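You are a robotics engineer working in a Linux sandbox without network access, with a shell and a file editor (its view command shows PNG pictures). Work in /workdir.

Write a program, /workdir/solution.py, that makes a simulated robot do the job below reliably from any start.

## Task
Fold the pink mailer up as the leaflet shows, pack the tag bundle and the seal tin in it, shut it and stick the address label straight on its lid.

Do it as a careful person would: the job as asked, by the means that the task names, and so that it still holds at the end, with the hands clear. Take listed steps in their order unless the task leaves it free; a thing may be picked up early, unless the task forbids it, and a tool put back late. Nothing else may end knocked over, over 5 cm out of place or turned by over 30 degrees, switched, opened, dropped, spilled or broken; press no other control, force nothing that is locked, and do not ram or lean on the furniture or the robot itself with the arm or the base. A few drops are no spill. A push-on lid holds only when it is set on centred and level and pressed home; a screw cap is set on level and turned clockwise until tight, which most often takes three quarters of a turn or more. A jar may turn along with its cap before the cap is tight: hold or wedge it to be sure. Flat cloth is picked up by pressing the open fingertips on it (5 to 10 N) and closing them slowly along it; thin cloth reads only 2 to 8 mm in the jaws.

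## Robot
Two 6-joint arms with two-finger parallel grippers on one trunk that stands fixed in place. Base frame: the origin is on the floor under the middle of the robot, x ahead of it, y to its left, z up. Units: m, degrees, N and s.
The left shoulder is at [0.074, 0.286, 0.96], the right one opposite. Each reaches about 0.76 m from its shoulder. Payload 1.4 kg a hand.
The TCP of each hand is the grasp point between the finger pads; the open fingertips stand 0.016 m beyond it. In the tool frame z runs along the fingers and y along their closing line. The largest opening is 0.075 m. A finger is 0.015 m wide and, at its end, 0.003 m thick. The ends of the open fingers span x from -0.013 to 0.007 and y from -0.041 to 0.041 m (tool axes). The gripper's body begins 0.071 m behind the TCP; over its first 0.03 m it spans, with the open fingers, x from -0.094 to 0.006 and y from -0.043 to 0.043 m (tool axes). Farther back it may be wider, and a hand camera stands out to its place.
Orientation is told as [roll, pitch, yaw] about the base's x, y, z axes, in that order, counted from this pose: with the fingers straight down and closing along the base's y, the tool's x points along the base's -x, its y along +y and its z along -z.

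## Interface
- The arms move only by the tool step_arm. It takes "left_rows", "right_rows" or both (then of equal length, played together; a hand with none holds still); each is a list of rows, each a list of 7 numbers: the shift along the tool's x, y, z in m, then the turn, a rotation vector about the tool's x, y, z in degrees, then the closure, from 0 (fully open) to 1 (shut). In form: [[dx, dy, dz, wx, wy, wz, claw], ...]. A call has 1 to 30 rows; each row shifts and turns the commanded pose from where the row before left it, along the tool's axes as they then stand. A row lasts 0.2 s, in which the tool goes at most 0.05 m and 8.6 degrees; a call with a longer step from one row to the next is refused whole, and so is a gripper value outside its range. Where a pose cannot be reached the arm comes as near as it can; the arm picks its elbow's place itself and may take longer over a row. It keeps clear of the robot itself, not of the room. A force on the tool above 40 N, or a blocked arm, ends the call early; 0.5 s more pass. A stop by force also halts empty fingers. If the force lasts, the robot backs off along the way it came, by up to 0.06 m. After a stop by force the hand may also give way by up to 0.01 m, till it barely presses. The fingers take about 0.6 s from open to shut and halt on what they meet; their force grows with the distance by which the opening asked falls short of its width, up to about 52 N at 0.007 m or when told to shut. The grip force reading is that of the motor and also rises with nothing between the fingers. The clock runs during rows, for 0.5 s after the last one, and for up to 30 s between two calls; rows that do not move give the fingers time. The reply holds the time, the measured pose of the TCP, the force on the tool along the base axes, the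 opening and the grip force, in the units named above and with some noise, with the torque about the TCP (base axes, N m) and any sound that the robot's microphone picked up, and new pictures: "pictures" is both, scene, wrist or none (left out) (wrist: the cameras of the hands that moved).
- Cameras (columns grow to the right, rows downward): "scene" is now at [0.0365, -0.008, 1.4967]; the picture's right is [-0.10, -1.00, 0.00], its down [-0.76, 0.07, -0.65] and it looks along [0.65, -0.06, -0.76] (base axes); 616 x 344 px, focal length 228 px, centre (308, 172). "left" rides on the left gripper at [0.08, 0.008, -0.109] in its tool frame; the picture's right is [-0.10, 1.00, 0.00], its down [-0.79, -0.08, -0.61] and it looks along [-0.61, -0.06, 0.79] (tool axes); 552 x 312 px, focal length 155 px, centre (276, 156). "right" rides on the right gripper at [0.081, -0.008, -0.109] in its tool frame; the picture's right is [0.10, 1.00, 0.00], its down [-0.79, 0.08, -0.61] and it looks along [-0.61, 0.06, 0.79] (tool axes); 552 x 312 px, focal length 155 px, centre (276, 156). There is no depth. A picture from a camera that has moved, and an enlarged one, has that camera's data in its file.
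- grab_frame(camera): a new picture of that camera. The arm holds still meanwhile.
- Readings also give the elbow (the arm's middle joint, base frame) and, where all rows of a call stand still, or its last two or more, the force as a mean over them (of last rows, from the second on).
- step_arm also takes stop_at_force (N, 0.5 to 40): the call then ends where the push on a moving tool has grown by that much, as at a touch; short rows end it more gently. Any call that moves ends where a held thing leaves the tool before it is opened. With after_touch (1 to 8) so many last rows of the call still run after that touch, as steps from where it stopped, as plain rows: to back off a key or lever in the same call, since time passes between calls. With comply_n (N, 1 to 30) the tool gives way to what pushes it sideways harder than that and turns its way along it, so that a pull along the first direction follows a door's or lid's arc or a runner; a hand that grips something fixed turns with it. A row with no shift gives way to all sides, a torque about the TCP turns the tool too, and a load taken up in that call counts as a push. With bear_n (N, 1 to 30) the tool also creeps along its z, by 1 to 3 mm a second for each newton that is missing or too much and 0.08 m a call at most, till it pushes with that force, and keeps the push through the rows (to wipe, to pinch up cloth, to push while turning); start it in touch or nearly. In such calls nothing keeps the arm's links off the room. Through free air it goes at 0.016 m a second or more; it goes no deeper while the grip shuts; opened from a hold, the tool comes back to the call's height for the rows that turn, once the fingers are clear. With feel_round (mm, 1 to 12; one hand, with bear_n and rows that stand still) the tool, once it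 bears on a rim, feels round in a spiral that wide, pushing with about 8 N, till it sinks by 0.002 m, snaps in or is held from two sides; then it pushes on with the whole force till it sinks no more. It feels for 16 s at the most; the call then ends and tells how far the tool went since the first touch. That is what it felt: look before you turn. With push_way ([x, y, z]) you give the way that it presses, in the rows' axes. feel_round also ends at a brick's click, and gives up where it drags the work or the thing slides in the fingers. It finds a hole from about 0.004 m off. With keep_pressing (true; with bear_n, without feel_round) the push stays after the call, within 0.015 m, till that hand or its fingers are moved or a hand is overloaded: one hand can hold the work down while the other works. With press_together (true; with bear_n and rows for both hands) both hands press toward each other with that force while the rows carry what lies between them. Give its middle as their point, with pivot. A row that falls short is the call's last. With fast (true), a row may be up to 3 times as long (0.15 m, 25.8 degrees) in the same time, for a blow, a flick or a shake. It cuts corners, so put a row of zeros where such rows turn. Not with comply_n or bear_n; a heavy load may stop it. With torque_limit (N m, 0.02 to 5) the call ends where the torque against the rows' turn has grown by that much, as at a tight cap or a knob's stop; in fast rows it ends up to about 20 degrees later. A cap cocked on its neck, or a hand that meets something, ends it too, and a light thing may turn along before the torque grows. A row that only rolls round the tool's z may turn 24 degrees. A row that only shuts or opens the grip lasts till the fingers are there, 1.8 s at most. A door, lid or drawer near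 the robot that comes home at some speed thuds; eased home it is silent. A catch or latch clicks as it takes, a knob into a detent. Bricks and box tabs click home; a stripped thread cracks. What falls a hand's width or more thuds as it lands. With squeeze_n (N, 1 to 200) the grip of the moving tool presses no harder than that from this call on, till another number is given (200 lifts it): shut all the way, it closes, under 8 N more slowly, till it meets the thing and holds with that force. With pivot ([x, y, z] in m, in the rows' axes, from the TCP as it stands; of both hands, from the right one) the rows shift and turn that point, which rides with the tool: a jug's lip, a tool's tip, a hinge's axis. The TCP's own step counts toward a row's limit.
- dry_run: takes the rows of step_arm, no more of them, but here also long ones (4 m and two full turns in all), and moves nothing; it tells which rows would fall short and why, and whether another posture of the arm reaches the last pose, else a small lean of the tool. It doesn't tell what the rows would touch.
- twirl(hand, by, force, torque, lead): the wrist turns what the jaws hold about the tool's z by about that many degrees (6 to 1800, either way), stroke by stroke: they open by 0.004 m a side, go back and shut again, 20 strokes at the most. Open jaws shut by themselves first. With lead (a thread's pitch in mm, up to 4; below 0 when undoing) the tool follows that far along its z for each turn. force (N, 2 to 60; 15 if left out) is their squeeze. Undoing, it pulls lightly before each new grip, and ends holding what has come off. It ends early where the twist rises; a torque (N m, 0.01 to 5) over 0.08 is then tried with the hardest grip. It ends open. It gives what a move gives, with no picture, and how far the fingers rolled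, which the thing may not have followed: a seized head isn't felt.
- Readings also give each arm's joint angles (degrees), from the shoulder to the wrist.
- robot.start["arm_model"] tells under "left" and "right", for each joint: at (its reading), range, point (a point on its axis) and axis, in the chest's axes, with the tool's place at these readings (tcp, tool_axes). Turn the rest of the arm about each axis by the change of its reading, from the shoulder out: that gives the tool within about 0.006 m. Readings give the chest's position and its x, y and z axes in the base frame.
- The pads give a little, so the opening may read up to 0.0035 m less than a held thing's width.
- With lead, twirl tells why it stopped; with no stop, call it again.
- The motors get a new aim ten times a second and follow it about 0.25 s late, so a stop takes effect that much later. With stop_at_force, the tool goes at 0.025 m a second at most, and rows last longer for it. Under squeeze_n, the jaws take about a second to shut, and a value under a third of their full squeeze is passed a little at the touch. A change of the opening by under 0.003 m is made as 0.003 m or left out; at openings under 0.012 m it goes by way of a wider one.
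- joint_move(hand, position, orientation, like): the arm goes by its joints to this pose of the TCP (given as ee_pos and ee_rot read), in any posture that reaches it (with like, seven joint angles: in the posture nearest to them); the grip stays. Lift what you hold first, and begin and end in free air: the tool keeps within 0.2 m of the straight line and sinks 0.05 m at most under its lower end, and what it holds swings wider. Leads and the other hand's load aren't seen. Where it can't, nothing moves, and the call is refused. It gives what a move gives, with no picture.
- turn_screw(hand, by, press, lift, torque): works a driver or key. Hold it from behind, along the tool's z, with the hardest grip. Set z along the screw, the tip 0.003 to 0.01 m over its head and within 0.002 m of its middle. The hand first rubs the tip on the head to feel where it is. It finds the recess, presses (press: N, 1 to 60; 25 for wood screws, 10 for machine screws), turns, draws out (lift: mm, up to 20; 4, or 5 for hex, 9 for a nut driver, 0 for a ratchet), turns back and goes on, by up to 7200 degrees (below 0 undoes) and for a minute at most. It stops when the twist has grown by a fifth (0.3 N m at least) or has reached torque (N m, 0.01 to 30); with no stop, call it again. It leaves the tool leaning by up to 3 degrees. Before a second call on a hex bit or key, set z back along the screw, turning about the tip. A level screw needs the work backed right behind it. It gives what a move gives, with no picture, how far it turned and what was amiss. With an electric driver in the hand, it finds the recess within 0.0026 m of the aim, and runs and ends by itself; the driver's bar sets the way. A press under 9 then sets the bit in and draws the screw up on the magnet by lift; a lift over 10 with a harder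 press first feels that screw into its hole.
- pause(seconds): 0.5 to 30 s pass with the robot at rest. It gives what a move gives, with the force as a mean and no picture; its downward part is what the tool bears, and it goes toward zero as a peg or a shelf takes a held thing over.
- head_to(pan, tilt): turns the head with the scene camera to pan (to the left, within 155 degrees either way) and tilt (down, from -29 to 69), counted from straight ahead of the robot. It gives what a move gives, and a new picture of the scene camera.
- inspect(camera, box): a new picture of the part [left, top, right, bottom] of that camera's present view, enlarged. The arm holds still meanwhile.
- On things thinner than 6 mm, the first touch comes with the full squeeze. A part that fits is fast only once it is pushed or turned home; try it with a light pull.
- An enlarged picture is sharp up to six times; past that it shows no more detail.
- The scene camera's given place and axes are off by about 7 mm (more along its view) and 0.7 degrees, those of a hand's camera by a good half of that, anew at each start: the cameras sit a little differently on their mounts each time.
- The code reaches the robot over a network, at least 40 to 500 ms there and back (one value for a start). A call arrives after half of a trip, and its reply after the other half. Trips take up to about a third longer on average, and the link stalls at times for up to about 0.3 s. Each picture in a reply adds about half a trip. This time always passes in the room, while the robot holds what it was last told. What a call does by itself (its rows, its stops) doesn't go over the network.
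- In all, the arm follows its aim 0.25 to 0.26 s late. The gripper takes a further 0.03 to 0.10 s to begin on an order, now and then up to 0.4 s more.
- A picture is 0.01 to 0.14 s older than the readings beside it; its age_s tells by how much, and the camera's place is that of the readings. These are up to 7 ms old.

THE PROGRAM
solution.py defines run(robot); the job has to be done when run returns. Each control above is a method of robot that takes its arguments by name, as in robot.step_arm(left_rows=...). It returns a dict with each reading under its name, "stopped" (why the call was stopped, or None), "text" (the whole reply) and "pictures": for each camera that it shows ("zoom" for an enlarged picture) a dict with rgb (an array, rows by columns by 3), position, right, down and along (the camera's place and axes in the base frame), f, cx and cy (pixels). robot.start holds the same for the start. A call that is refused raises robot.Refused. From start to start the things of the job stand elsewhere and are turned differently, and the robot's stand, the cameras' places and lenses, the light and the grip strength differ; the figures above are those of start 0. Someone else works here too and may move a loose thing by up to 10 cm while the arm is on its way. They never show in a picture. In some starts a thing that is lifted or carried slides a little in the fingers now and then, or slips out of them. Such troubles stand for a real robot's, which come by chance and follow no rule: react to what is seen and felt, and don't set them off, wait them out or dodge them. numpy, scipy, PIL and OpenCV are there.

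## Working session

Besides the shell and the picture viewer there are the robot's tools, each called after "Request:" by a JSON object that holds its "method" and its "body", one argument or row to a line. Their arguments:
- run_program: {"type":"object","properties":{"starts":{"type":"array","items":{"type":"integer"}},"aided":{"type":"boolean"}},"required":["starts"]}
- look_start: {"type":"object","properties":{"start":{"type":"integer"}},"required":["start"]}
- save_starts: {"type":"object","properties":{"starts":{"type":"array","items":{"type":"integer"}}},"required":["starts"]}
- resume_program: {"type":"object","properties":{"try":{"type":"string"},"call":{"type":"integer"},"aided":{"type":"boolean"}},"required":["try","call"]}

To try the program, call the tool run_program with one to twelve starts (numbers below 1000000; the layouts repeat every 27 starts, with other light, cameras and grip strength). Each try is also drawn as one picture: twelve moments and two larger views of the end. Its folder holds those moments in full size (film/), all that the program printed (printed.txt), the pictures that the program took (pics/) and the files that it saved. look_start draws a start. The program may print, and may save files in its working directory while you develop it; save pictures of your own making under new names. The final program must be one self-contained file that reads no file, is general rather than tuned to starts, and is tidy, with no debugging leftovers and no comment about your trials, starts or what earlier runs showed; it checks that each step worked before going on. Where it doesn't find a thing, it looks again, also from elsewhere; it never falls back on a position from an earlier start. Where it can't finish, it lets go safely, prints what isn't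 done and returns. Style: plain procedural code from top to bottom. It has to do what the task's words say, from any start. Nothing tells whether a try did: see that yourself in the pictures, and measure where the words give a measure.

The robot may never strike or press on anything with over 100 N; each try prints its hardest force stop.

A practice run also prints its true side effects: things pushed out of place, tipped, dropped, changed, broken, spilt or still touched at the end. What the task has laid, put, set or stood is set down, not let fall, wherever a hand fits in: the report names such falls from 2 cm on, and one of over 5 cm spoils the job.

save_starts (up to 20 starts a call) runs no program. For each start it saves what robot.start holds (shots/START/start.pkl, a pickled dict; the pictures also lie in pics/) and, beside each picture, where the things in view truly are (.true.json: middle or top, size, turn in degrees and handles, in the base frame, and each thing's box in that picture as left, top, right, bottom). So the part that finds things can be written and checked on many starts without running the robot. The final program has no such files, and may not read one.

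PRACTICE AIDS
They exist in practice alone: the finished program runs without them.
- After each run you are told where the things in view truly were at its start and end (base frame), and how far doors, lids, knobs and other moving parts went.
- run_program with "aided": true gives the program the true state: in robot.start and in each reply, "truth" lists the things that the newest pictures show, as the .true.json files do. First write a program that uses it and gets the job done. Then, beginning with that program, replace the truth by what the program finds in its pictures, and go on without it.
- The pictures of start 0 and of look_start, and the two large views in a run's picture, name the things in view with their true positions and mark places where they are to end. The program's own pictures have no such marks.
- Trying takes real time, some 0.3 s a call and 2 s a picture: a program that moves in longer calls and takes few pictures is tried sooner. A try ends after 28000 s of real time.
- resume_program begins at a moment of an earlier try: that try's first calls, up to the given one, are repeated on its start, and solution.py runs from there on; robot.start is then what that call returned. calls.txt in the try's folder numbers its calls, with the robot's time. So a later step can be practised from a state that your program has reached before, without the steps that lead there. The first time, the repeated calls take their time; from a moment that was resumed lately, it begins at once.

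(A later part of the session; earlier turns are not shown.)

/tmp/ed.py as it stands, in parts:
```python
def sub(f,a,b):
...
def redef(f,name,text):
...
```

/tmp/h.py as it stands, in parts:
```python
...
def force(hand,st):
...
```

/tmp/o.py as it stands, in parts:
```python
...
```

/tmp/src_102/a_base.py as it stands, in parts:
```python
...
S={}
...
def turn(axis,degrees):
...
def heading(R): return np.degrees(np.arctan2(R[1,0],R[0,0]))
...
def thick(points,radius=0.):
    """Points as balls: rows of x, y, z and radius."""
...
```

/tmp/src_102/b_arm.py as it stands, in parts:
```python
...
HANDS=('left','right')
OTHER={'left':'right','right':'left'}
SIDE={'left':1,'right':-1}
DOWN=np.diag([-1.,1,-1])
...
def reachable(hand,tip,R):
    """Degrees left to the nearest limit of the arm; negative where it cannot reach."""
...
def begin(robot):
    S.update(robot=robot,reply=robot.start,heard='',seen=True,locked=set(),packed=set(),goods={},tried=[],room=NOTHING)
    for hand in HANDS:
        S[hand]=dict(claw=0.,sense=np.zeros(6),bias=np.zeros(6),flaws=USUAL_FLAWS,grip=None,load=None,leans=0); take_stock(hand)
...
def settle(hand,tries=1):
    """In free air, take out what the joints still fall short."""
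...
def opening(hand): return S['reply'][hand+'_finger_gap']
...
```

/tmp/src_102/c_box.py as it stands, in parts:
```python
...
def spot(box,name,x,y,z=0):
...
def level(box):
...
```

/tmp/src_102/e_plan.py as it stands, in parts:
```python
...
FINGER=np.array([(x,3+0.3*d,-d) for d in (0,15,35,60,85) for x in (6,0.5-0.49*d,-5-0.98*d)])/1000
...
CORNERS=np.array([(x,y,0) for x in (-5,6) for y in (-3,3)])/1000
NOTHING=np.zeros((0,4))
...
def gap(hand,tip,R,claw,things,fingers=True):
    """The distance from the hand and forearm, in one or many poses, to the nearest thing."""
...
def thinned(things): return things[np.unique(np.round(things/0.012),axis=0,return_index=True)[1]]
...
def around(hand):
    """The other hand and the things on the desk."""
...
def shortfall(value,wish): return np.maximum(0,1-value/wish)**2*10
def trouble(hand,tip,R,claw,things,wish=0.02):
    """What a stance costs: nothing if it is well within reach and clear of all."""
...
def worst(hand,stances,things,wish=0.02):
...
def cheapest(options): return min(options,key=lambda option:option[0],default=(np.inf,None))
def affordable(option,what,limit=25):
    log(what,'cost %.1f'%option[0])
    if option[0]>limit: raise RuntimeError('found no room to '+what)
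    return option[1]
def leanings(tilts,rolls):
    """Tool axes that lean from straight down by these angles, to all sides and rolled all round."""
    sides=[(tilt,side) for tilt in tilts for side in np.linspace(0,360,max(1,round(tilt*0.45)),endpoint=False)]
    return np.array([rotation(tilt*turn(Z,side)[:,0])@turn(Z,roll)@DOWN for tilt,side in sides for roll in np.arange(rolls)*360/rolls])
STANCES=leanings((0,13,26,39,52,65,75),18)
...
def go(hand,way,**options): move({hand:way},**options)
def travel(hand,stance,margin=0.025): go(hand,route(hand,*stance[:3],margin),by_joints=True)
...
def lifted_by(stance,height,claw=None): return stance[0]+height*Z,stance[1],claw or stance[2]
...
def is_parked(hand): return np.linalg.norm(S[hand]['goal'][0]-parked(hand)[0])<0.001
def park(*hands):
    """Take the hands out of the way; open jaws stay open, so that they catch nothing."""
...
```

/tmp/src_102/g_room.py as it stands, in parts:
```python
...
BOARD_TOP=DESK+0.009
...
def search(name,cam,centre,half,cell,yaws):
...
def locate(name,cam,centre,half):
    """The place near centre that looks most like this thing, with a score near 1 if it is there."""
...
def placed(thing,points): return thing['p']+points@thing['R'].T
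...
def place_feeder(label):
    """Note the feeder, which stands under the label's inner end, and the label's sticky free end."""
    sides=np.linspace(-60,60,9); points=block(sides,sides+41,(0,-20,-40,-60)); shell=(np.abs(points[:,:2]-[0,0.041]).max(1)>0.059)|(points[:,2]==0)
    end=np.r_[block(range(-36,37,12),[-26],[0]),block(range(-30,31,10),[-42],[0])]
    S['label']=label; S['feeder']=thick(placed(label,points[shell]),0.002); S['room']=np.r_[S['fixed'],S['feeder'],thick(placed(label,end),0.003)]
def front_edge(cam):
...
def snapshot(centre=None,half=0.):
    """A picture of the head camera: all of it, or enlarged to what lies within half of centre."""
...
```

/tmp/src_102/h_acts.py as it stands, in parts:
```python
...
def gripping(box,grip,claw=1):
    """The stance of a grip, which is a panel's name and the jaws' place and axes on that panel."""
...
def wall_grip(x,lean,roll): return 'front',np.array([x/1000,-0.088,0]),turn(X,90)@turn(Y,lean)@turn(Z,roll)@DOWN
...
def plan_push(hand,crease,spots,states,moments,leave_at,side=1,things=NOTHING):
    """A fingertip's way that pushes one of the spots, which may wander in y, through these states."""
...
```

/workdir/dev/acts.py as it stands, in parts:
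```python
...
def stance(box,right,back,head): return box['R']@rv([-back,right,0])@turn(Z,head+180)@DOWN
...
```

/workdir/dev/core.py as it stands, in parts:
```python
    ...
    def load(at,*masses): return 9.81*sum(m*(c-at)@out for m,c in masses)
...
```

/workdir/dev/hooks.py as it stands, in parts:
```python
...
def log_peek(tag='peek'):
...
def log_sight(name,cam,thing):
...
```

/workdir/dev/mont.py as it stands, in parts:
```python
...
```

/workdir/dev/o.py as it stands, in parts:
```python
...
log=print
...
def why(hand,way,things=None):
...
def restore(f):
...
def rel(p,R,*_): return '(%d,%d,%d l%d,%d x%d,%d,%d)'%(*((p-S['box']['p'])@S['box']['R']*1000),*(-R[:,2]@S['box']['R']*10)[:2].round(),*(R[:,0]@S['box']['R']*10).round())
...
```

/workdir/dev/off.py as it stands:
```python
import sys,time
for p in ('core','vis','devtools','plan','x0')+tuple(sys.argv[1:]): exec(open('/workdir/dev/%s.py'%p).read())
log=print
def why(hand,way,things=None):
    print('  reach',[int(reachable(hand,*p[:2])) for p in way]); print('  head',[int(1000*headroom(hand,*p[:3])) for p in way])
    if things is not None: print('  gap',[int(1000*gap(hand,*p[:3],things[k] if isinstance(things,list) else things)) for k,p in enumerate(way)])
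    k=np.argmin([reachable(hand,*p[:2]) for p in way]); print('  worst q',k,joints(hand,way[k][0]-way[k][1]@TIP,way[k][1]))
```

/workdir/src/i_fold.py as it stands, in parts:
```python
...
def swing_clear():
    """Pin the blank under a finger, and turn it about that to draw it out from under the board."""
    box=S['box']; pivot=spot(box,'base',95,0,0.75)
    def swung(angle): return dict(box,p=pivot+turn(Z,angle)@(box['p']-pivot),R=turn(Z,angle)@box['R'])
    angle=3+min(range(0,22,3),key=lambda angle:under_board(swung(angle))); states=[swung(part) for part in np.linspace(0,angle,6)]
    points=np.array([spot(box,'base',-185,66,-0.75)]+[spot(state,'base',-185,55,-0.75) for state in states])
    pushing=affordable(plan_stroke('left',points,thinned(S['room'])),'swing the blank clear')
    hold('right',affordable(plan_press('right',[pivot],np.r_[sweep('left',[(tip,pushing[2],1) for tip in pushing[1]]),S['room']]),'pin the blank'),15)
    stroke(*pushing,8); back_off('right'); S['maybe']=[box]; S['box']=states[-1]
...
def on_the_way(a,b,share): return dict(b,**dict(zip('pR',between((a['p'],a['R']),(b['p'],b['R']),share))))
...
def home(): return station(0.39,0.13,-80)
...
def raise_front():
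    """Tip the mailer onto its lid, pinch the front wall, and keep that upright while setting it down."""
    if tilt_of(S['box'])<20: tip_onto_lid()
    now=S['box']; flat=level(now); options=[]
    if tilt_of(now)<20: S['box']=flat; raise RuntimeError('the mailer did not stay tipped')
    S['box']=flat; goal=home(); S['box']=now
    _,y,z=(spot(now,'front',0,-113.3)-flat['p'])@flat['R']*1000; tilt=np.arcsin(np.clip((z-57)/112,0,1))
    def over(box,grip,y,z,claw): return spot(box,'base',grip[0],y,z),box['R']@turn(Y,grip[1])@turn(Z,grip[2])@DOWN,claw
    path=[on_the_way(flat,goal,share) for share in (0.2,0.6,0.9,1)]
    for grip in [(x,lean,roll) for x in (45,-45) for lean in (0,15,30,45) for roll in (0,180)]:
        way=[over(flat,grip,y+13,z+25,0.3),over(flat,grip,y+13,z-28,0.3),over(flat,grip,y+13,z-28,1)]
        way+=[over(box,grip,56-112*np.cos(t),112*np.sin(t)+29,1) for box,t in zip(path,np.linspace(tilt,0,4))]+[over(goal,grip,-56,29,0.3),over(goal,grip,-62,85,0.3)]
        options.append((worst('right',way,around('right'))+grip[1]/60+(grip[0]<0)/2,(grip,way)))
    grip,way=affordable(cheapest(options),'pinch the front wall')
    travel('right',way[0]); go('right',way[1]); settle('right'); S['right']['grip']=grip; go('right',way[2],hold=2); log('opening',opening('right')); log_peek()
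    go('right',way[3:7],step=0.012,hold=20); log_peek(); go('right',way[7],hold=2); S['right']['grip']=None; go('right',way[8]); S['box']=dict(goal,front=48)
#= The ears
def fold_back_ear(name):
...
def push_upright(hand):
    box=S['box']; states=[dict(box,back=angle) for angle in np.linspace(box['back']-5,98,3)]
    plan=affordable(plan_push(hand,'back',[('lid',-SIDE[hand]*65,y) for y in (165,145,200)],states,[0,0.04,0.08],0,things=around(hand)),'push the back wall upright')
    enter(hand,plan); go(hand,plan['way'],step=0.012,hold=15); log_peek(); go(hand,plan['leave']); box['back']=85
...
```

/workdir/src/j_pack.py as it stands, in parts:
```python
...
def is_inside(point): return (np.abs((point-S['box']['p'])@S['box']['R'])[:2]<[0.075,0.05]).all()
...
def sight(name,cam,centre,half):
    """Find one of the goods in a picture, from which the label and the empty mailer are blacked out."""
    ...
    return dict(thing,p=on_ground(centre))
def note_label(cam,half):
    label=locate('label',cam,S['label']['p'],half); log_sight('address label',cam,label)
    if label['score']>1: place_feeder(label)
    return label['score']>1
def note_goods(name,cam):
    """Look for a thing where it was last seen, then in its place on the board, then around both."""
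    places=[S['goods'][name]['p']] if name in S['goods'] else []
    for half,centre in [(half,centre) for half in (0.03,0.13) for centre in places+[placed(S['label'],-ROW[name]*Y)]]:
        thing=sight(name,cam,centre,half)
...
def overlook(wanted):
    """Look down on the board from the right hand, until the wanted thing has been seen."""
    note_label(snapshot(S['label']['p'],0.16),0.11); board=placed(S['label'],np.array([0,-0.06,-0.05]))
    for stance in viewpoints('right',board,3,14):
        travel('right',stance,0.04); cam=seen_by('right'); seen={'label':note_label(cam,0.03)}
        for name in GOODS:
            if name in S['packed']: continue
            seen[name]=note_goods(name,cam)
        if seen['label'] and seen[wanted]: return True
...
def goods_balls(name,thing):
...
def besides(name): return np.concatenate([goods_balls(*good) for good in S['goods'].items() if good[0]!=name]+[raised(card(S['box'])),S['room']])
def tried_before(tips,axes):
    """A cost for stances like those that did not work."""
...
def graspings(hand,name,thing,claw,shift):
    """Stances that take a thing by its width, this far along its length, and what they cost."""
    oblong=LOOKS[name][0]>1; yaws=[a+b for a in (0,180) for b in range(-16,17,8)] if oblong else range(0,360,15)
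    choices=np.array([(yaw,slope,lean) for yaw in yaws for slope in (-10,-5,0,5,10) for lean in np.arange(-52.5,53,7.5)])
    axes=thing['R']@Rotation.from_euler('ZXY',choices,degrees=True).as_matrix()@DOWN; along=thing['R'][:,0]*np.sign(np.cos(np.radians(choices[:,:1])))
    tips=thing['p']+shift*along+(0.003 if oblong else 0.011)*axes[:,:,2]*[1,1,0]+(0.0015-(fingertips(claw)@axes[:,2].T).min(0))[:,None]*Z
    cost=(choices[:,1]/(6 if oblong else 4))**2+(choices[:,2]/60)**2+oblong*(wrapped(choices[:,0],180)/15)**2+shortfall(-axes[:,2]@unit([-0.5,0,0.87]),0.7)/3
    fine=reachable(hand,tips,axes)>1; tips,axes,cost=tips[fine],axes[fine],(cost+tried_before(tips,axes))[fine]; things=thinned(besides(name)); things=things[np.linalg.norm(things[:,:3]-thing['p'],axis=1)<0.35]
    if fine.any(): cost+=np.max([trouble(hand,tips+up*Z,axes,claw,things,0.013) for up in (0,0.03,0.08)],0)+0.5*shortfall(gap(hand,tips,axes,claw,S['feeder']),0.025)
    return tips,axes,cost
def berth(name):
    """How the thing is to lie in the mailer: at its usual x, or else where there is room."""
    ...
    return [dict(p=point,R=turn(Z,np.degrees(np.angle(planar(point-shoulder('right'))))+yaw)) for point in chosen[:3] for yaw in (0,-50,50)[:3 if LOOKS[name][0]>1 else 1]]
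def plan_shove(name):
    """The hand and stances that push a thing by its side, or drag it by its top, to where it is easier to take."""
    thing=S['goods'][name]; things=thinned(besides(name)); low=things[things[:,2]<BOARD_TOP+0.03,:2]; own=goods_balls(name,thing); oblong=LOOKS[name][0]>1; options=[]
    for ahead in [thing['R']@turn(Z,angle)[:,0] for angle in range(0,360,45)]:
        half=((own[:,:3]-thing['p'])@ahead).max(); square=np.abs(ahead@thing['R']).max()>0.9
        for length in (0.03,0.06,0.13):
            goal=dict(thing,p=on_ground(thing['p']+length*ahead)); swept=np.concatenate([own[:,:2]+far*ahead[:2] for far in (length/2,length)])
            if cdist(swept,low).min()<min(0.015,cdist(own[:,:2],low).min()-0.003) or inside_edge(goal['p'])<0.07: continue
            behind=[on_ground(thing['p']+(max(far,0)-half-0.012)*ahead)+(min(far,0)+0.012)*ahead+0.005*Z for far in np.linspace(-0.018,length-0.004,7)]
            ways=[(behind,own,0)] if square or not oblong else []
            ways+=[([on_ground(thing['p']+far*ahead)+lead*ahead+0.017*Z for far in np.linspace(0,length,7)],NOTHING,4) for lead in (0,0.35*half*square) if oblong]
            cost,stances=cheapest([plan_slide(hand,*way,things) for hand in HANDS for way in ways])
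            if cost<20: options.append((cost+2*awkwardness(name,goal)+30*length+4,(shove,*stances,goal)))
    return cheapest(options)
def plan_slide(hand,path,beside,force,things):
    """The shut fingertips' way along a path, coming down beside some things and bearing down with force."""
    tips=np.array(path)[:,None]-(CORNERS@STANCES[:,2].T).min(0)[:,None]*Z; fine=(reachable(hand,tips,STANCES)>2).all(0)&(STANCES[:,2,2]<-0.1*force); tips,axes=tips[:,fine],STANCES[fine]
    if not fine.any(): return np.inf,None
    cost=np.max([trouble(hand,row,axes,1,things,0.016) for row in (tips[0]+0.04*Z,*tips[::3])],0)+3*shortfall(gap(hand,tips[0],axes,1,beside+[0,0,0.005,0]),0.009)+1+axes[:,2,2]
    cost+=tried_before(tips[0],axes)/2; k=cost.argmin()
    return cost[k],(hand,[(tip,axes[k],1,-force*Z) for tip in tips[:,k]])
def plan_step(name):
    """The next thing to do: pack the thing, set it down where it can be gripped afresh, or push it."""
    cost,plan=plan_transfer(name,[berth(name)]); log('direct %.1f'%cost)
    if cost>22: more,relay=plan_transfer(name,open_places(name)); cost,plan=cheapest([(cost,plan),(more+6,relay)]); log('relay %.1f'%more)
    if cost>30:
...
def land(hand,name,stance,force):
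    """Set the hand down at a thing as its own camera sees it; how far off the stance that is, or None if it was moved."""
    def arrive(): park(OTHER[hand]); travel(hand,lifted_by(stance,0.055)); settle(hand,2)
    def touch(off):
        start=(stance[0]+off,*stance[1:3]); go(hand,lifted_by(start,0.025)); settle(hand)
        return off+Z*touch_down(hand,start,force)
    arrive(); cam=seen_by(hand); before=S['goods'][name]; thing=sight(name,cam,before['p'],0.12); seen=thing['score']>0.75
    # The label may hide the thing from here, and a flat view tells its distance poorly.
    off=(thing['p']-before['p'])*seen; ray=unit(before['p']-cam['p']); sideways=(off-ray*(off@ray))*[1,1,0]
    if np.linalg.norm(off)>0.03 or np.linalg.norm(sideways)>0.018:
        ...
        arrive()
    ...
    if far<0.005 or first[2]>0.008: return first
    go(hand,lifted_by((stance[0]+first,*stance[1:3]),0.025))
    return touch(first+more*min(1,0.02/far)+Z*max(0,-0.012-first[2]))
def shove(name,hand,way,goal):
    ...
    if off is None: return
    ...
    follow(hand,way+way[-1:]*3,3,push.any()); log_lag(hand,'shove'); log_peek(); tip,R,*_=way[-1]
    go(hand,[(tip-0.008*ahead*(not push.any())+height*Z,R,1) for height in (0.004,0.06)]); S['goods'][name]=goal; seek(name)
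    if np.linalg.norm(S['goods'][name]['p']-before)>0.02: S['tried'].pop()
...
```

```bash
cd /workdir; cat dev/o.py | cut -c1-200; cat > /tmp/q1.py <<'E'
exec(open('/workdir/dev/o.py').read())
for run,p,yaw,tin in (('103_start115',(0.551,-0.187),-168,(0.495,-0.069)),('103_start119',(0.738,-0.187),0,(0.705,-0.066))):
    restore('/workdir/runs/%s/mark_tag.pkl'%run)
    import glob
    f=sorted(glob.glob('/workdir/runs/%s/sight*.pkl'%run))[3]; d=pickle.load(open(f,'rb')); place_feeder(d['label']); print(d['label']['p'],heading(d['label']['R']))
    S['goods']={'tag bundle':dict(p=np.array([*p,BOARD_TOP]),R=turn(Z,yaw)),'seal tin':dict(p=np.array([*tin,BOARD_TOP]),R=np.eye(3))}
    for k in range(4):
        c,(f,hand,way,goal)=plan_shove('tag bundle'); tip,R,_,push=way[0]; F=np.r_[FINGER,FINGER*[1,-1,1]]
        end=S['room'][len(S['fixed'])+len(S['feeder']):]
        print('%.1f'%c,hand,'from',(tip*1000).round(),'to',(way[-1][0]*1000).round(),'z',R[:,2].round(2),'x',R[:,0].round(2),'force',push[2],'wedge',[(round(1000*((F[np.isclose(F[:,2],-dd/1000)]@R[2]).min()+tip[2]-BOARD_TOP))) for dd in (0,15,35,60)],
          'label gap',[round(1000*float(gap(hand,t,R,1,end))) for t in (tip+0.055*Z,tip+0.025*Z,tip,way[3][0])],'feeder',round(1000*float(gap(hand,tip,R,1,S['feeder']))))
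        S['tried'].append(way[0])
E
python3 /tmp/q1.py
```

```text
import sys,time,pickle,glob,json,os
from PIL import Image
for p in sorted(glob.glob('/workdir/src/*.py')): exec(compile(open(p).read(),p,'exec'))
np.set_printoptions(precision=3,suppress=True,linewidth=190)
log=print
def mark(*a): pass
def draw(box,cam,k=1):
    im=cv2.resize(np.ascontiguousarray(cam['rgb']),None,fx=k,fy=k,interpolation=cv2.INTER_CUBIC)
    for u in visible_borders(box,cam)[1]: cv2.circle(im,tuple(np.round((u+0.5)*k-0.5).astype(int)),1,(0,255,0),-1)
    return im
def sheet(ims,cols,path='/tmp/m.png',scale=1):
    ims=list(ims); ims+=[ims[0]*0]*(-len(ims)%cols); im=np.vstack([np.hstack(ims[k:k+cols]) for k in range(0,len(ims),cols)]); Image.fromarray(cv2.resize(im,None,fx=scale,fy=scale,interpolation=cv2.IN
def why(hand,way,things=None):
    print('  reach',[int(reachable(hand,*p[:2])) for p in way]); print('  head',[int(1000*headroom(hand,*p[:3])) for p in way])
    if things is not None: print('  gap',[int(1000*gap(hand,*p[:3],things[k] if isinstance(things,list) else things)) for k,p in enumerate(way)])
    k=np.argmin([reachable(hand,*p[:2]) for p in way]); print('  worst q',k,joints(hand,way[k][0]-way[k][1]@TIP,way[k][1]))
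def log_if(*a): pass
def restore(f):
    n,tag,st=pickle.load(open(f,'rb')); S.update(st); S.setdefault('tried',[])
def rel(p,R,*_): return '(%d,%d,%d l%d,%d x%d,%d,%d)'%(*((p-S['box']['p'])@S['box']['R']*1000),*(-R[:,2]@S['box']['R']*10)[:2].round(),*(R[:,0]@S['box']['R']*10).round())
def pic(f):
    j=json.load(open(f[:-4]+'.json')); j['rgb']=np.array(Image.open(f).convert('RGB')); return camera(j)
[ 0.528 -0.225  0.834] -168.5
22.3 left from [ 551. -187.  779.] to [ 442. -116.  779.] z [ 0.29 -0.86 -0.42] x [ 0.94  0.33 -0.02] force -4.0 wedge [17, 19, 22, 26] label gap [-5, 6, 23, 58] feeder 12
23.1 left from [ 551. -187.  779.] to [ 442. -116.  779.] z [ 0.62 -0.66 -0.42] x [-0.74 -0.67 -0.05] force -4.0 wedge [17, 19, 22, 26] label gap [-4, 5, 18, 53] feeder 11
23.7 right from [ 551. -187.  779.] to [ 442. -116.  779.] z [ 0.55 -0.31 -0.78] x [ 0.05 -0.91  0.4 ] force -4.0 wedge [17, 21, 25, 31] label gap [-3, -4, 6, 42] feeder 8
24.3 right from [ 551. -187.  779.] to [ 442. -116.  779.] z [ 0.22 -0.38 -0.9 ] x [-0.21 -0.92  0.34] force -4.0 wedge [17, 24, 34, 46] label gap [-4, -7, 2, 34] feeder 8
[ 0.695 -0.242  0.834] -178.50000000000003
12.8 right from [ 725. -187.  780.] to [ 595. -187.  780.] z [ 0.74 -0.26 -0.62] x [-0.01 -0.92  0.39] force -4.0 wedge [17, 17, 18, 19] label gap [2, 14, 23, 25] feeder 22
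16.8 right from [ 725. -187.  780.] to [ 595. -187.  780.] z [ 0.74 -0.26 -0.62] x [-0.01 -0.92  0.39] force -4.0 wedge [17, 17, 18, 19] label gap [2, 14, 23, 25] feeder 22
20.8 right from [ 725. -187.  780.] to [ 595. -187.  780.] z [ 0.74 -0.26 -0.62] x [-0.01 -0.92  0.39] force -4.0 wedge [17, 17, 18, 19] label gap [2, 14, 23, 25] feeder 22
22.0 right from [ 725. -187.  779.] to [ 595. -187.  779.] z [ 0.9   0.05 -0.42] x [ 0.1  -0.99  0.11] force -4.0 wedge [17, 18, 19, 20] label gap [1, 2, 4, 29] feeder -1
```

```bash
cd /workdir; cat > /tmp/q2.py <<'E'
exec(open('/workdir/dev/o.py').read())
restore('/workdir/runs/103_start114/mark_front.pkl'); S['box']=pickle.load(open('/workdir/runs/103_start114/look239.pkl','rb'))['box']
now=S['box']; flat=level(now); S['box']=flat; goal=home(); S['box']=now; print(flat['p'],heading(flat['R']),goal['p'],heading(goal['R']))
_,y,z=(spot(now,'front',0,-113.3)-flat['p'])@flat['R']*1000; tilt=np.arcsin(np.clip((z-57)/112,0,1))
def over(box,grip,y,z,claw): return spot(box,'base',grip[0],y,z),box['R']@turn(Y,grip[1])@turn(Z,grip[2])@DOWN,claw
path=[on_the_way(flat,goal,share) for share in (0.2,0.6,0.9,1)]
for hand in HANDS:
  options=[]
  for grip in [(x,lean,roll) for x in (45,-45) for lean in (-45,-30,-15,0,15,30,45,55) for roll in (0,180)]:
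    way=[over(flat,grip,y+13,z+25,0.3),over(flat,grip,y+13,z-28,0.3),over(flat,grip,y+13,z-28,1)]
    way+=[over(box,grip,56-112*np.cos(t),112*np.sin(t)+29,1) for box,t in zip(path,np.linspace(tilt,0,4))]+[over(goal,grip,-56,29,0.3),over(goal,grip,-62,85,0.3)]
    options.append((worst(hand,way,around(hand)),grip,way))
  for c,g,w in sorted(options,key=lambda o:o[0])[:3]: print(hand,round(c,1),g)
  why(hand,sorted(options,key=lambda o:o[0])[0][2],around(hand))
print('--- 118')
restore('/workdir/runs/103_start118/mark_sleft.pkl'); box=S['box']=pickle.load(open('/workdir/runs/103_start118/look291.pkl','rb'))['box']
print(box['p'],heading(box['R']),S['edge'])
grip=wall_grip(30,25,0); S['right']['goal']=gripping(box,grip)[:2]; S['right']['claw']=1
hand='left'; states=[dict(box,back=angle) for angle in np.linspace(box['back']-5,98,3)]
for spots in ([('lid',-65,y) for y in (165,145,200)],[('lid',-65,165)],[('lid',-65,200)],[('lid',-65,220)],[('lid',-20,200)],[('tuck',-50,240)],[('tuck',0,250)]):
    c,plan=plan_push(hand,'back',spots,states,[0,0.04,0.08],0,things=around(hand)); print(spots,round(c,1),[rel(*s) for s in plan['way']]); why(hand,plan['enter']+plan['way'],S['room'])
fx=S['fixed']; print(np.unique((fx[fx[:,2]<0.78][:,:2]*1000).round(),axis=0)[lambda:0] if 0 else [tuple(v) for v in (fx[(fx[:,2]<0.78)&(fx[:,1]>0.1)][:,:2]*1000).round().astype(int).tolist()])
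E
python3 /tmp/q2.py; ls runs/103_start118/*room* runs/103_start118/v291*; python3 dev/mont.py 2 1 runs/103_start118/*room*.jpg runs/103_start118/v291*.jpg
```

```text
[0.424 0.226 0.751] -66.95835869812355 [0.422 0.22  0.751] -80.0
left 0.0 (45, -45, 0)
left 0.0 (45, -30, 0)
left 0.0 (45, -15, 0)
  reach [49, 45, 45, 47, 45, 42, 40, 40, 43]
  head [163, 110, 110, 110, 88, 64, 38, 38, 94]
  gap [199, 199, 199, 196, 187, 179, 175, 175, 176]
  worst q 6 [ -5.143  19.551  41.73   14.079 -43.043  69.056]
right 5.5 (45, 55, 180)
right 30.4 (45, 45, 180)
right 36.5 (-45, 55, 180)
  reach [7, 17, 17, 17, 40, 44, 45, 45, 45]
  head [136, 83, 83, 83, 61, 37, 11, 11, 67]
  gap [75, 44, 44, 44, 51, 62, 67, 67, 71]
  worst q 0 [ 40.782  58.198 -49.735  58.022  51.279 -60.85 ]
--- 118
[0.389 0.188 0.751] -98.87319259127038 (array([1.   , 0.008, 0.   ]), np.float64(0.1883800690727419))
[('lid', -65, 165), ('lid', -65, 145), ('lid', -65, 200)] 34.2 ['(-65,165,91 l-6,-3 x5,-9,0)', '(-64,120,125 l-4,-1 x7,-7,3)', '(-65,79,138 l-4,-1 x4,-9,1)']
  reach [13, 16, 21, 8, 13]
  head [153, 118, 126, 154, 175]
  gap [-9, -24, -13, 10, 20]
  worst q 3 [  5.297  58.702 -49.125  83.001 -25.881 -34.111]
[('lid', -65, 165)] 39.2 ['(-64,144,63 l-8,-5 x5,-8,3)', '(-64,108,91 l-9,-3 x4,-8,5)', '(-65,78,103 l-9,-2 x3,-9,2)']
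  reach [12, 13, 13, 12, 18]
  head [21, 10, 17, 34, 82]
  gap [-7, -13, -6, -1, 12]
  worst q 0 [ 20.49   65.513 -18.047  39.972 -74.985 -21.476]
[('lid', -65, 200)] 33.9 ['(-65,165,91 l-6,-3 x5,-9,0)', '(-64,120,125 l-4,-1 x7,-7,3)', '(-65,79,138 l-4,-1 x4,-9,1)']
  reach [13, 16, 21, 8, 13]
  head [153, 118, 126, 154, 175]
  gap [-9, -24, -13, 10, 20]
  worst q 3 [  5.297  58.702 -49.125  83.001 -25.881 -34.111]
[('lid', -65, 220)] 11.1 ['(-64,173,111 l-7,-4 x-2,-7,-7)', '(-64,123,145 l-8,-2 x-2,-8,-6)', '(-65,80,158 l-8,-2 x0,-9,-4)']
  reach [37, 38, 38, 15, 17]
  head [128, 100, 108, 153, 181]
  gap [4, 4, 12, 29, 26]
  worst q 3 [  8.633  51.389 -36.19   75.834 -51.993  49.137]
[('lid', -20, 200)] 64.1 ['(-19,170,87 l-8,-5 x5,-6,6)', '(-19,134,118 l-9,-3 x4,-8,5)', '(-20,95,135 l-9,-2 x2,-10,-1)']
  reach [14, 17, 16, 12, 22]
  head [24, 13, 21, 61, 133]
  gap [-9, -14, -7, -6, 12]
  worst q 3 [ 10.635  60.654 -19.585  49.106 -75.    -29.231]
[('tuck', -50, 240)] 23.6 ['(-49,184,127 l-8,-5 x0,-5,-8)', '(-49,139,160 l-8,-4 x6,-8,3)', '(-50,88,177 l-9,-2 x4,-7,5)']
  reach [13, 16, 16, 22, 12]
  head [69, 58, 66, 130, 135]
  gap [-4, -4, -3, 10, 25]
  worst q 4 [ 14.783  53.446 -26.693  80.98  -63.66  -14.155]
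[('tuck', 0, 250)] 54.7 ['(0,226,105 l-2,-4 x-2,-9,-4)', '(0,154,164 l-3,-3 x-1,-9,-3)', '(0,91,187 l-6,-1 x-1,-10,-2)']
  reach [3, 0, 4, 15, 9]
  head [196, 156, 163, 222, 228]
  gap [62, 54, 65, 90, 83]
  worst q 1 [-12.715  63.32  -57.329  59.037  -7.484   5.626]
[(579, 490), (574, 520), (569, 555), (559, 605), (559, 615), (609, 320), (604, 335), (594, 395), (589, 420), (584, 455), (584, 475), (619, 320), (654, 330), (689, 330), (694, 335), (749, 125), (749, 160), (754, 195), (754, 230), (724, 340), (759, 245), (759, 345), (769, 370), (794, 255), (794, 390)]
runs/103_start118/v075_002_room.jpg
runs/103_start118/v291_018_look.jpg
```

View /tmp/m.png

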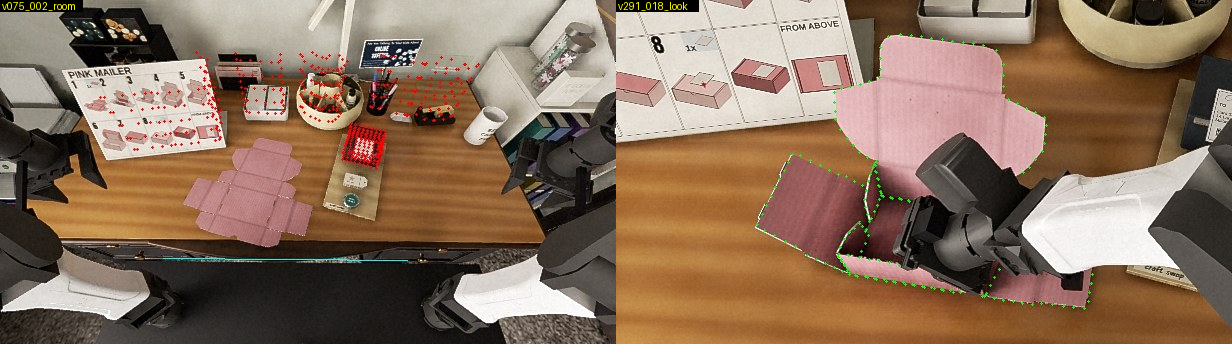

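```bash
cd /workdir; cp -r src /tmp/src_103; cat > /tmp/e.py <<'E'
exec(open('/workdir/dev/ed.py').read())
# escalating limits
redef('e_plan.py','affordable','''
def affordable(option,what,limit=25):
    """The plan of a (cost, plan) pair. Where nothing roomier turns up, a tighter one will do next time."""
    log(what,'cost %.1f'%option[0])
    if option[0]>limit+12*min(S['refused'].count(what),2): S['refused'].append(what); raise RuntimeError('found no room to '+what)
    return option[1]
''')
sub('b_arm.py',"tried=[],room=NOTHING)","tried=[],refused=[],room=NOTHING)")
# front wall with either hand
sub('i_fold.py','''    for grip in [(x,lean,roll) for x in (45,-45) for lean in (0,15,30,45) for roll in (0,180)]:
''','''    for hand,grip in [(hand,(x,-SIDE[hand]*lean,roll)) for hand in HANDS for x in (45,-45) for lean in (0,15,30,45) for roll in (0,180)]:
''')
sub('i_fold.py','''        options.append((worst('right',way,around('right'))+grip[1]/60+(grip[0]<0)/2,(grip,way)))
    grip,way=affordable(cheapest(options),'pinch the front wall')
    travel('right',way[0]); go('right',way[1]); settle('right'); S['right']['grip']=grip; go('right',way[2],hold=2); log('opening',opening('right')); log_peek()
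    go('right',way[3:7],step=0.012,hold=20); log_peek(); go('right',way[7],hold=2); S['right']['grip']=None; go('right',way[8]); S['box']=dict(goal,front=48)
''','''        options.append((worst(hand,way,around(hand))+abs(grip[1])/60+(grip[0]<0)/2+4*(hand=='left'),(hand,grip,way)))
    hand,grip,way=affordable(cheapest(options),'pinch the front wall')
    travel(hand,way[0]); go(hand,way[1]); settle(hand); S[hand]['grip']=grip; go(hand,way[2],hold=2); log('opening',hand,opening(hand)); log_peek()
    go(hand,way[3:7],step=0.012,hold=20); log_peek(); go(hand,way[7],hold=2); S[hand]['grip']=None; go(hand,way[8]); S['box']=dict(goal,front=48)
''')
sub('i_fold.py',"[('lid',-SIDE[hand]*65,y) for y in (165,145,200)],states","[('lid',-SIDE[hand]*65,y) for y in (165,145,200,218)]+[(hand+' wing',-SIDE[hand]*98,195)],states")
# label is only believed to have moved on a clear sight
redef('j_pack.py','note_label','''
def note_label(cam,half):
    """Look for the label on its feeder; that it has moved is believed only on a clear sight."""
    before=S['label']; label=locate('label',cam,before['p'],half); log_sight('address label',cam,label)
    same=np.linalg.norm(label['p']-before['p'])<0.035 and abs(heading(before['R'].T@label['R']))<15; found=label['score']>(1 if same else 1.3)
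    if found: place_feeder(label)
    return found
''')
sub('j_pack.py',"    note_label(snapshot(S['label']['p'],0.16),0.11); board=placed","    if is_parked('right'): note_label(snapshot(S['label']['p'],0.16),0.11)\n    board=placed")
E
python3 /tmp/e.py; sed -i "s/S.setdefault('tried',\[\])/S.setdefault('tried',[]); S.setdefault('refused',[])/" dev/o.py
sed -i "s/\[('tuck',0,250)\]):/[('left wing',-98,195)]):/" /tmp/q2.py; python3 /tmp/q2.py | tail -6 | cut -c1-200; grep -h 'sight address' runs/103_start11[0-8]/log.txt | awk '{print $(NF-6), $(NF-5)}' | head -0; python3 - <<'E'
import re,glob
import numpy as np
sc=[]
for f in glob.glob('/workdir/runs/103_*/log.txt')+glob.glob('/workdir/runs/09[678]_*/log.txt'):
    for l in open(f):
        m=re.search(r'sight address label \[ *(\S+) +(\S+) +834\.\] (\S+) (\S+) \(array\(\[ *(\S+), +(\S+), +(\S+)\]\), (\S+),',l)
        if m and float(m[7])>830:
            v=list(map(float,m.groups())); sc.append((v[3],np.hypot(v[0]-v[4],v[1]-v[5]),abs((v[2]-v[7]+180)%360-180)))
sc=np.array(sc); ok=(sc[:,1]<40)&(sc[:,2]<12); print(len(sc),'true scores',np.percentile(sc[ok,0],[1,5,25,50,90]),'false',np.sort(sc[~ok,0])[-12:])
E
```

```text
[('left wing', -98, 195)] 7.5 ['(-102,145,102 l-8,-5 x3,0,9)', '(-101,112,123 l-6,-1 x7,3,6)', '(-99,70,135 l-6,-1 x7,-4,5)']
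  reach [12, 12, 12, 11, 11]
  head [32, 20, 28, 129, 139]
  gap [7, 0, 8, 18, 20]
  worst q 4 [ 16.55   50.115 -27.03   79.904 -37.103 -39.075]
[(579, 490), (574, 520), (569, 555), (559, 605), (559, 615), (609, 320), (604, 335), (594, 395), (589, 420), (584, 455), (584, 475), (619, 320), (654, 330), (689, 330), (694, 335), (749, 125), (749, 1
445 true scores [1.06 1.09 1.37 1.46 1.51] false [0.88 0.93 0.97 1.07 1.1  1.16 1.17 1.21 1.25 1.25 1.26 1.36]
```

```bash
cd /workdir; cat > /tmp/e.py <<'E'
exec(open('/workdir/dev/ed.py').read())
sub('j_pack.py',"(1 if same else 1.3)","(1 if same else 1.35)")
sub('g_room.py',"S['label']=label; S['feeder']=thick(placed(label,points[shell]),0.002); S['room']=np.r_[S['fixed'],S['feeder'],thick(placed(label,end),0.003)]",
 "S.update(label=label,feeder=thick(placed(label,points[shell]),0.002),sticky=placed(label,end)); S['room']=np.r_[S['fixed'],S['feeder'],thick(S['sticky'],0.003)]")
sub('j_pack.py',"""+0.5*shortfall(gap(hand,tips,axes,claw,S['feeder']),0.025)
    return tips,axes,cost""","""+0.5*shortfall(gap(hand,tips,axes,claw,S['feeder']),0.025)
    # What lies under the label cannot be lifted without touching its glue.
    return tips,axes,cost+3*shortfall(cdist(goods_balls(name,thing)[:,:2],S['sticky'][:,:2]).min(),0.016)""")
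sub('j_pack.py',"def plan_shove(name):","""def shunned(name): return thinned(np.r_[besides(name),thick(S['sticky'],0.009)])
def hoverings(tips,axes):
    \"\"\"Places over a stance from which to come down: straight above it, or farther and farther back.\"\"\"
    return [tips+0.055*way/np.linalg.norm(way,axis=-1,keepdims=True) for way in [Z-share*axes[...,2] for share in (0,1,3)]]
def plan_shove(name):""")
sub('j_pack.py',"thing=S['goods'][name]; things=thinned(besides(name)); low=","thing=S['goods'][name]; things=shunned(name); low=")
sub('j_pack.py',"if cost<20: options","if cost<25: options")
redef('j_pack.py','plan_slide','''
def plan_slide(hand,path,beside,force,things):
    """The shut fingertips' way along a path, coming down beside some things and bearing down with force."""
    lowest=(CORNERS@STANCES[:,2].T).min(0); flank=(np.r_[FINGER[6:9],FINGER[6:9]*[1,-1,1]]@STANCES[:,2].T).min(0)-lowest; tips=np.array(path)[:,None]-lowest[:,None]*Z
    fine=(reachable(hand,tips,STANCES)>2).all(0)&((flank>0.006)|(not force)); tips,axes=tips[:,fine],STANCES[fine]
    if not fine.any(): return np.inf,None
    above=np.min([trouble(hand,row,axes,1,things,0.016) for row in hoverings(tips[0],axes)],0)
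    cost=np.max([above]+[trouble(hand,row,axes,1,things,0.016) for row in (tips[0]+0.022*Z,*tips[::3],tips[-1]+0.05*Z)],0)+1+axes[:,2,2]
    cost+=3*shortfall(gap(hand,tips[0],axes,1,beside+[0,0,0.005,0]),0.009)+force/3*shortfall(flank[fine],0.016)+tried_before(tips[0],axes)/2; k=cost.argmin()
    return cost[k],(hand,[(tip,axes[k],1,-force*Z) for tip in tips[:,k]])
''')
sub('j_pack.py',"    def arrive(): park(OTHER[hand]); travel(hand,lifted_by(stance,0.055)); settle(hand,2)\n",
"""    above=cheapest([(trouble(hand,tip,*stance[1:3],shunned(name),0.016)+k,tip) for k,tip in enumerate(hoverings(*stance[:2]))])[1]
    def arrive(): park(OTHER[hand]); travel(hand,(above,*stance[1:3])); settle(hand,2)
""")
sub('j_pack.py',"go(hand,lifted_by(start,0.025)); settle(hand)\n","go(hand,lifted_by(start,0.023)); settle(hand)\n")
sub('j_pack.py',"*stance[1:3]),0.025))","*stance[1:3]),0.02))")
sub('j_pack.py',"for height in (0.004,0.06)]); S['goods']","for height in (0.004,0.05)]); S['goods']")
E
python3 /tmp/e.py; cat > /tmp/q1.py <<'E'
exec(open('/workdir/dev/o.py').read())
for run,p,yaw,tin,k in (('103_start115',(0.551,-0.187),-168,(0.495,-0.069),3),('103_start119',(0.738,-0.187),0,(0.705,-0.066),3),('103_start112',(0.640,-0.149),81,(0.715,-0.161),3)):
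    restore('/workdir/runs/%s/mark_tag.pkl'%run)
    f=sorted(glob.glob('/workdir/runs/%s/sight*.pkl'%run))[k]; d=pickle.load(open(f,'rb')); place_feeder(d['label']); S['box']=d['box']; print(run,d['label']['p'],heading(d['label']['R']))
    S['goods']={'tag bundle':dict(p=np.array([*p,BOARD_TOP]),R=turn(Z,yaw)),'seal tin':dict(p=np.array([*tin,BOARD_TOP]),R=np.eye(3))}
    for k in range(4):
        t0=time.time()
        try: f,hand,*rest=plan_step('tag bundle')
        except RuntimeError as e: print(e); break
        if f is transfer:
            print('   transfer',hand,rest[0][1][:,2].round(2),'to',rest[2]['p'],'%.0fs'%(time.time()-t0)); S['goods']['tag bundle']=rest[2]
            if is_inside(rest[2]['p']): break
            continue
        way,goal=rest; tip,R,_,push=way[0]; F=np.r_[FINGER,FINGER*[1,-1,1]]; end=thick(S['sticky'],0.0)
        print('   shove',hand,'from',(tip*1000).round(),'to',(way[-1][0]*1000).round(),'z',R[:,2].round(2),'x',R[:,0].round(2),'force',push[2],'wedge',[(round(1000*((F[np.isclose(F[:,2],-dd/1000)]@R[2]).min()+tip[2]-BOARD_TOP))) for dd in (0,15,35,60)],
          'label gap',[round(1000*float(gap(hand,t,R,1,end))) for t in (*hoverings(tip,R),tip+0.023*Z,tip,way[3][0])],'feeder',round(1000*float(gap(hand,tip,R,1,S['feeder']))),'%.0fs'%(time.time()-t0))
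        S['goods']['tag bundle']=goal
E
python3 /tmp/q1.py
```

```text
103_start115 [ 0.528 -0.225  0.834] -168.5
direct 101.2
relay 98.1
shove 21.2 now 96.7
   shove left from [ 551. -187.  781.] to [ 442. -116.  781.] z [ 0.62 -0.66 -0.42] x [-0.78 -0.51 -0.36] force -4.0 wedge [17, 20, 23, 27] label gap [0, 13, 29, 10, 26, 60] feeder 11 17s
direct 3.1
pack the tag bundle cost 3.1
   transfer right [ 0.49  0.1  -0.87] to [0.378 0.184 0.752] 0s
103_start119 [ 0.695 -0.242  0.834] -178.50000000000003
direct 119.8
relay 110.6
shove 22.4 now 107.6
   shove right from [ 725. -187.  781.] to [ 595. -187.  781.] z [ 0.84 -0.34 -0.42] x [-0.51 -0.74 -0.43] force -4.0 wedge [17, 20, 23, 28] label gap [4, 16, 19, 12, 16, 42] feeder 21 3s
direct 7.7
pack the tag bundle cost 7.7
   transfer right [ 0.6  -0.08 -0.79] to [0.405 0.185 0.752] 0s
103_start112 [ 0.551 -0.135  0.834] 81.5
direct 66.2
relay 35.5
shove 8.5 now 31.7
   shove right from [ 638. -162.  778.] to [ 629. -221.  778.] z [ 0.4   0.48 -0.78] x [-0.77  0.64 -0.  ] force -4.0 wedge [17, 26, 38, 52] label gap [27, 27, 27, 27, 27, 42] feeder 20 6s
direct 14.5
pack the tag bundle cost 14.5
   transfer right [ 0.27  0.66 -0.7 ] to [0.4   0.177 0.752] 0s
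```

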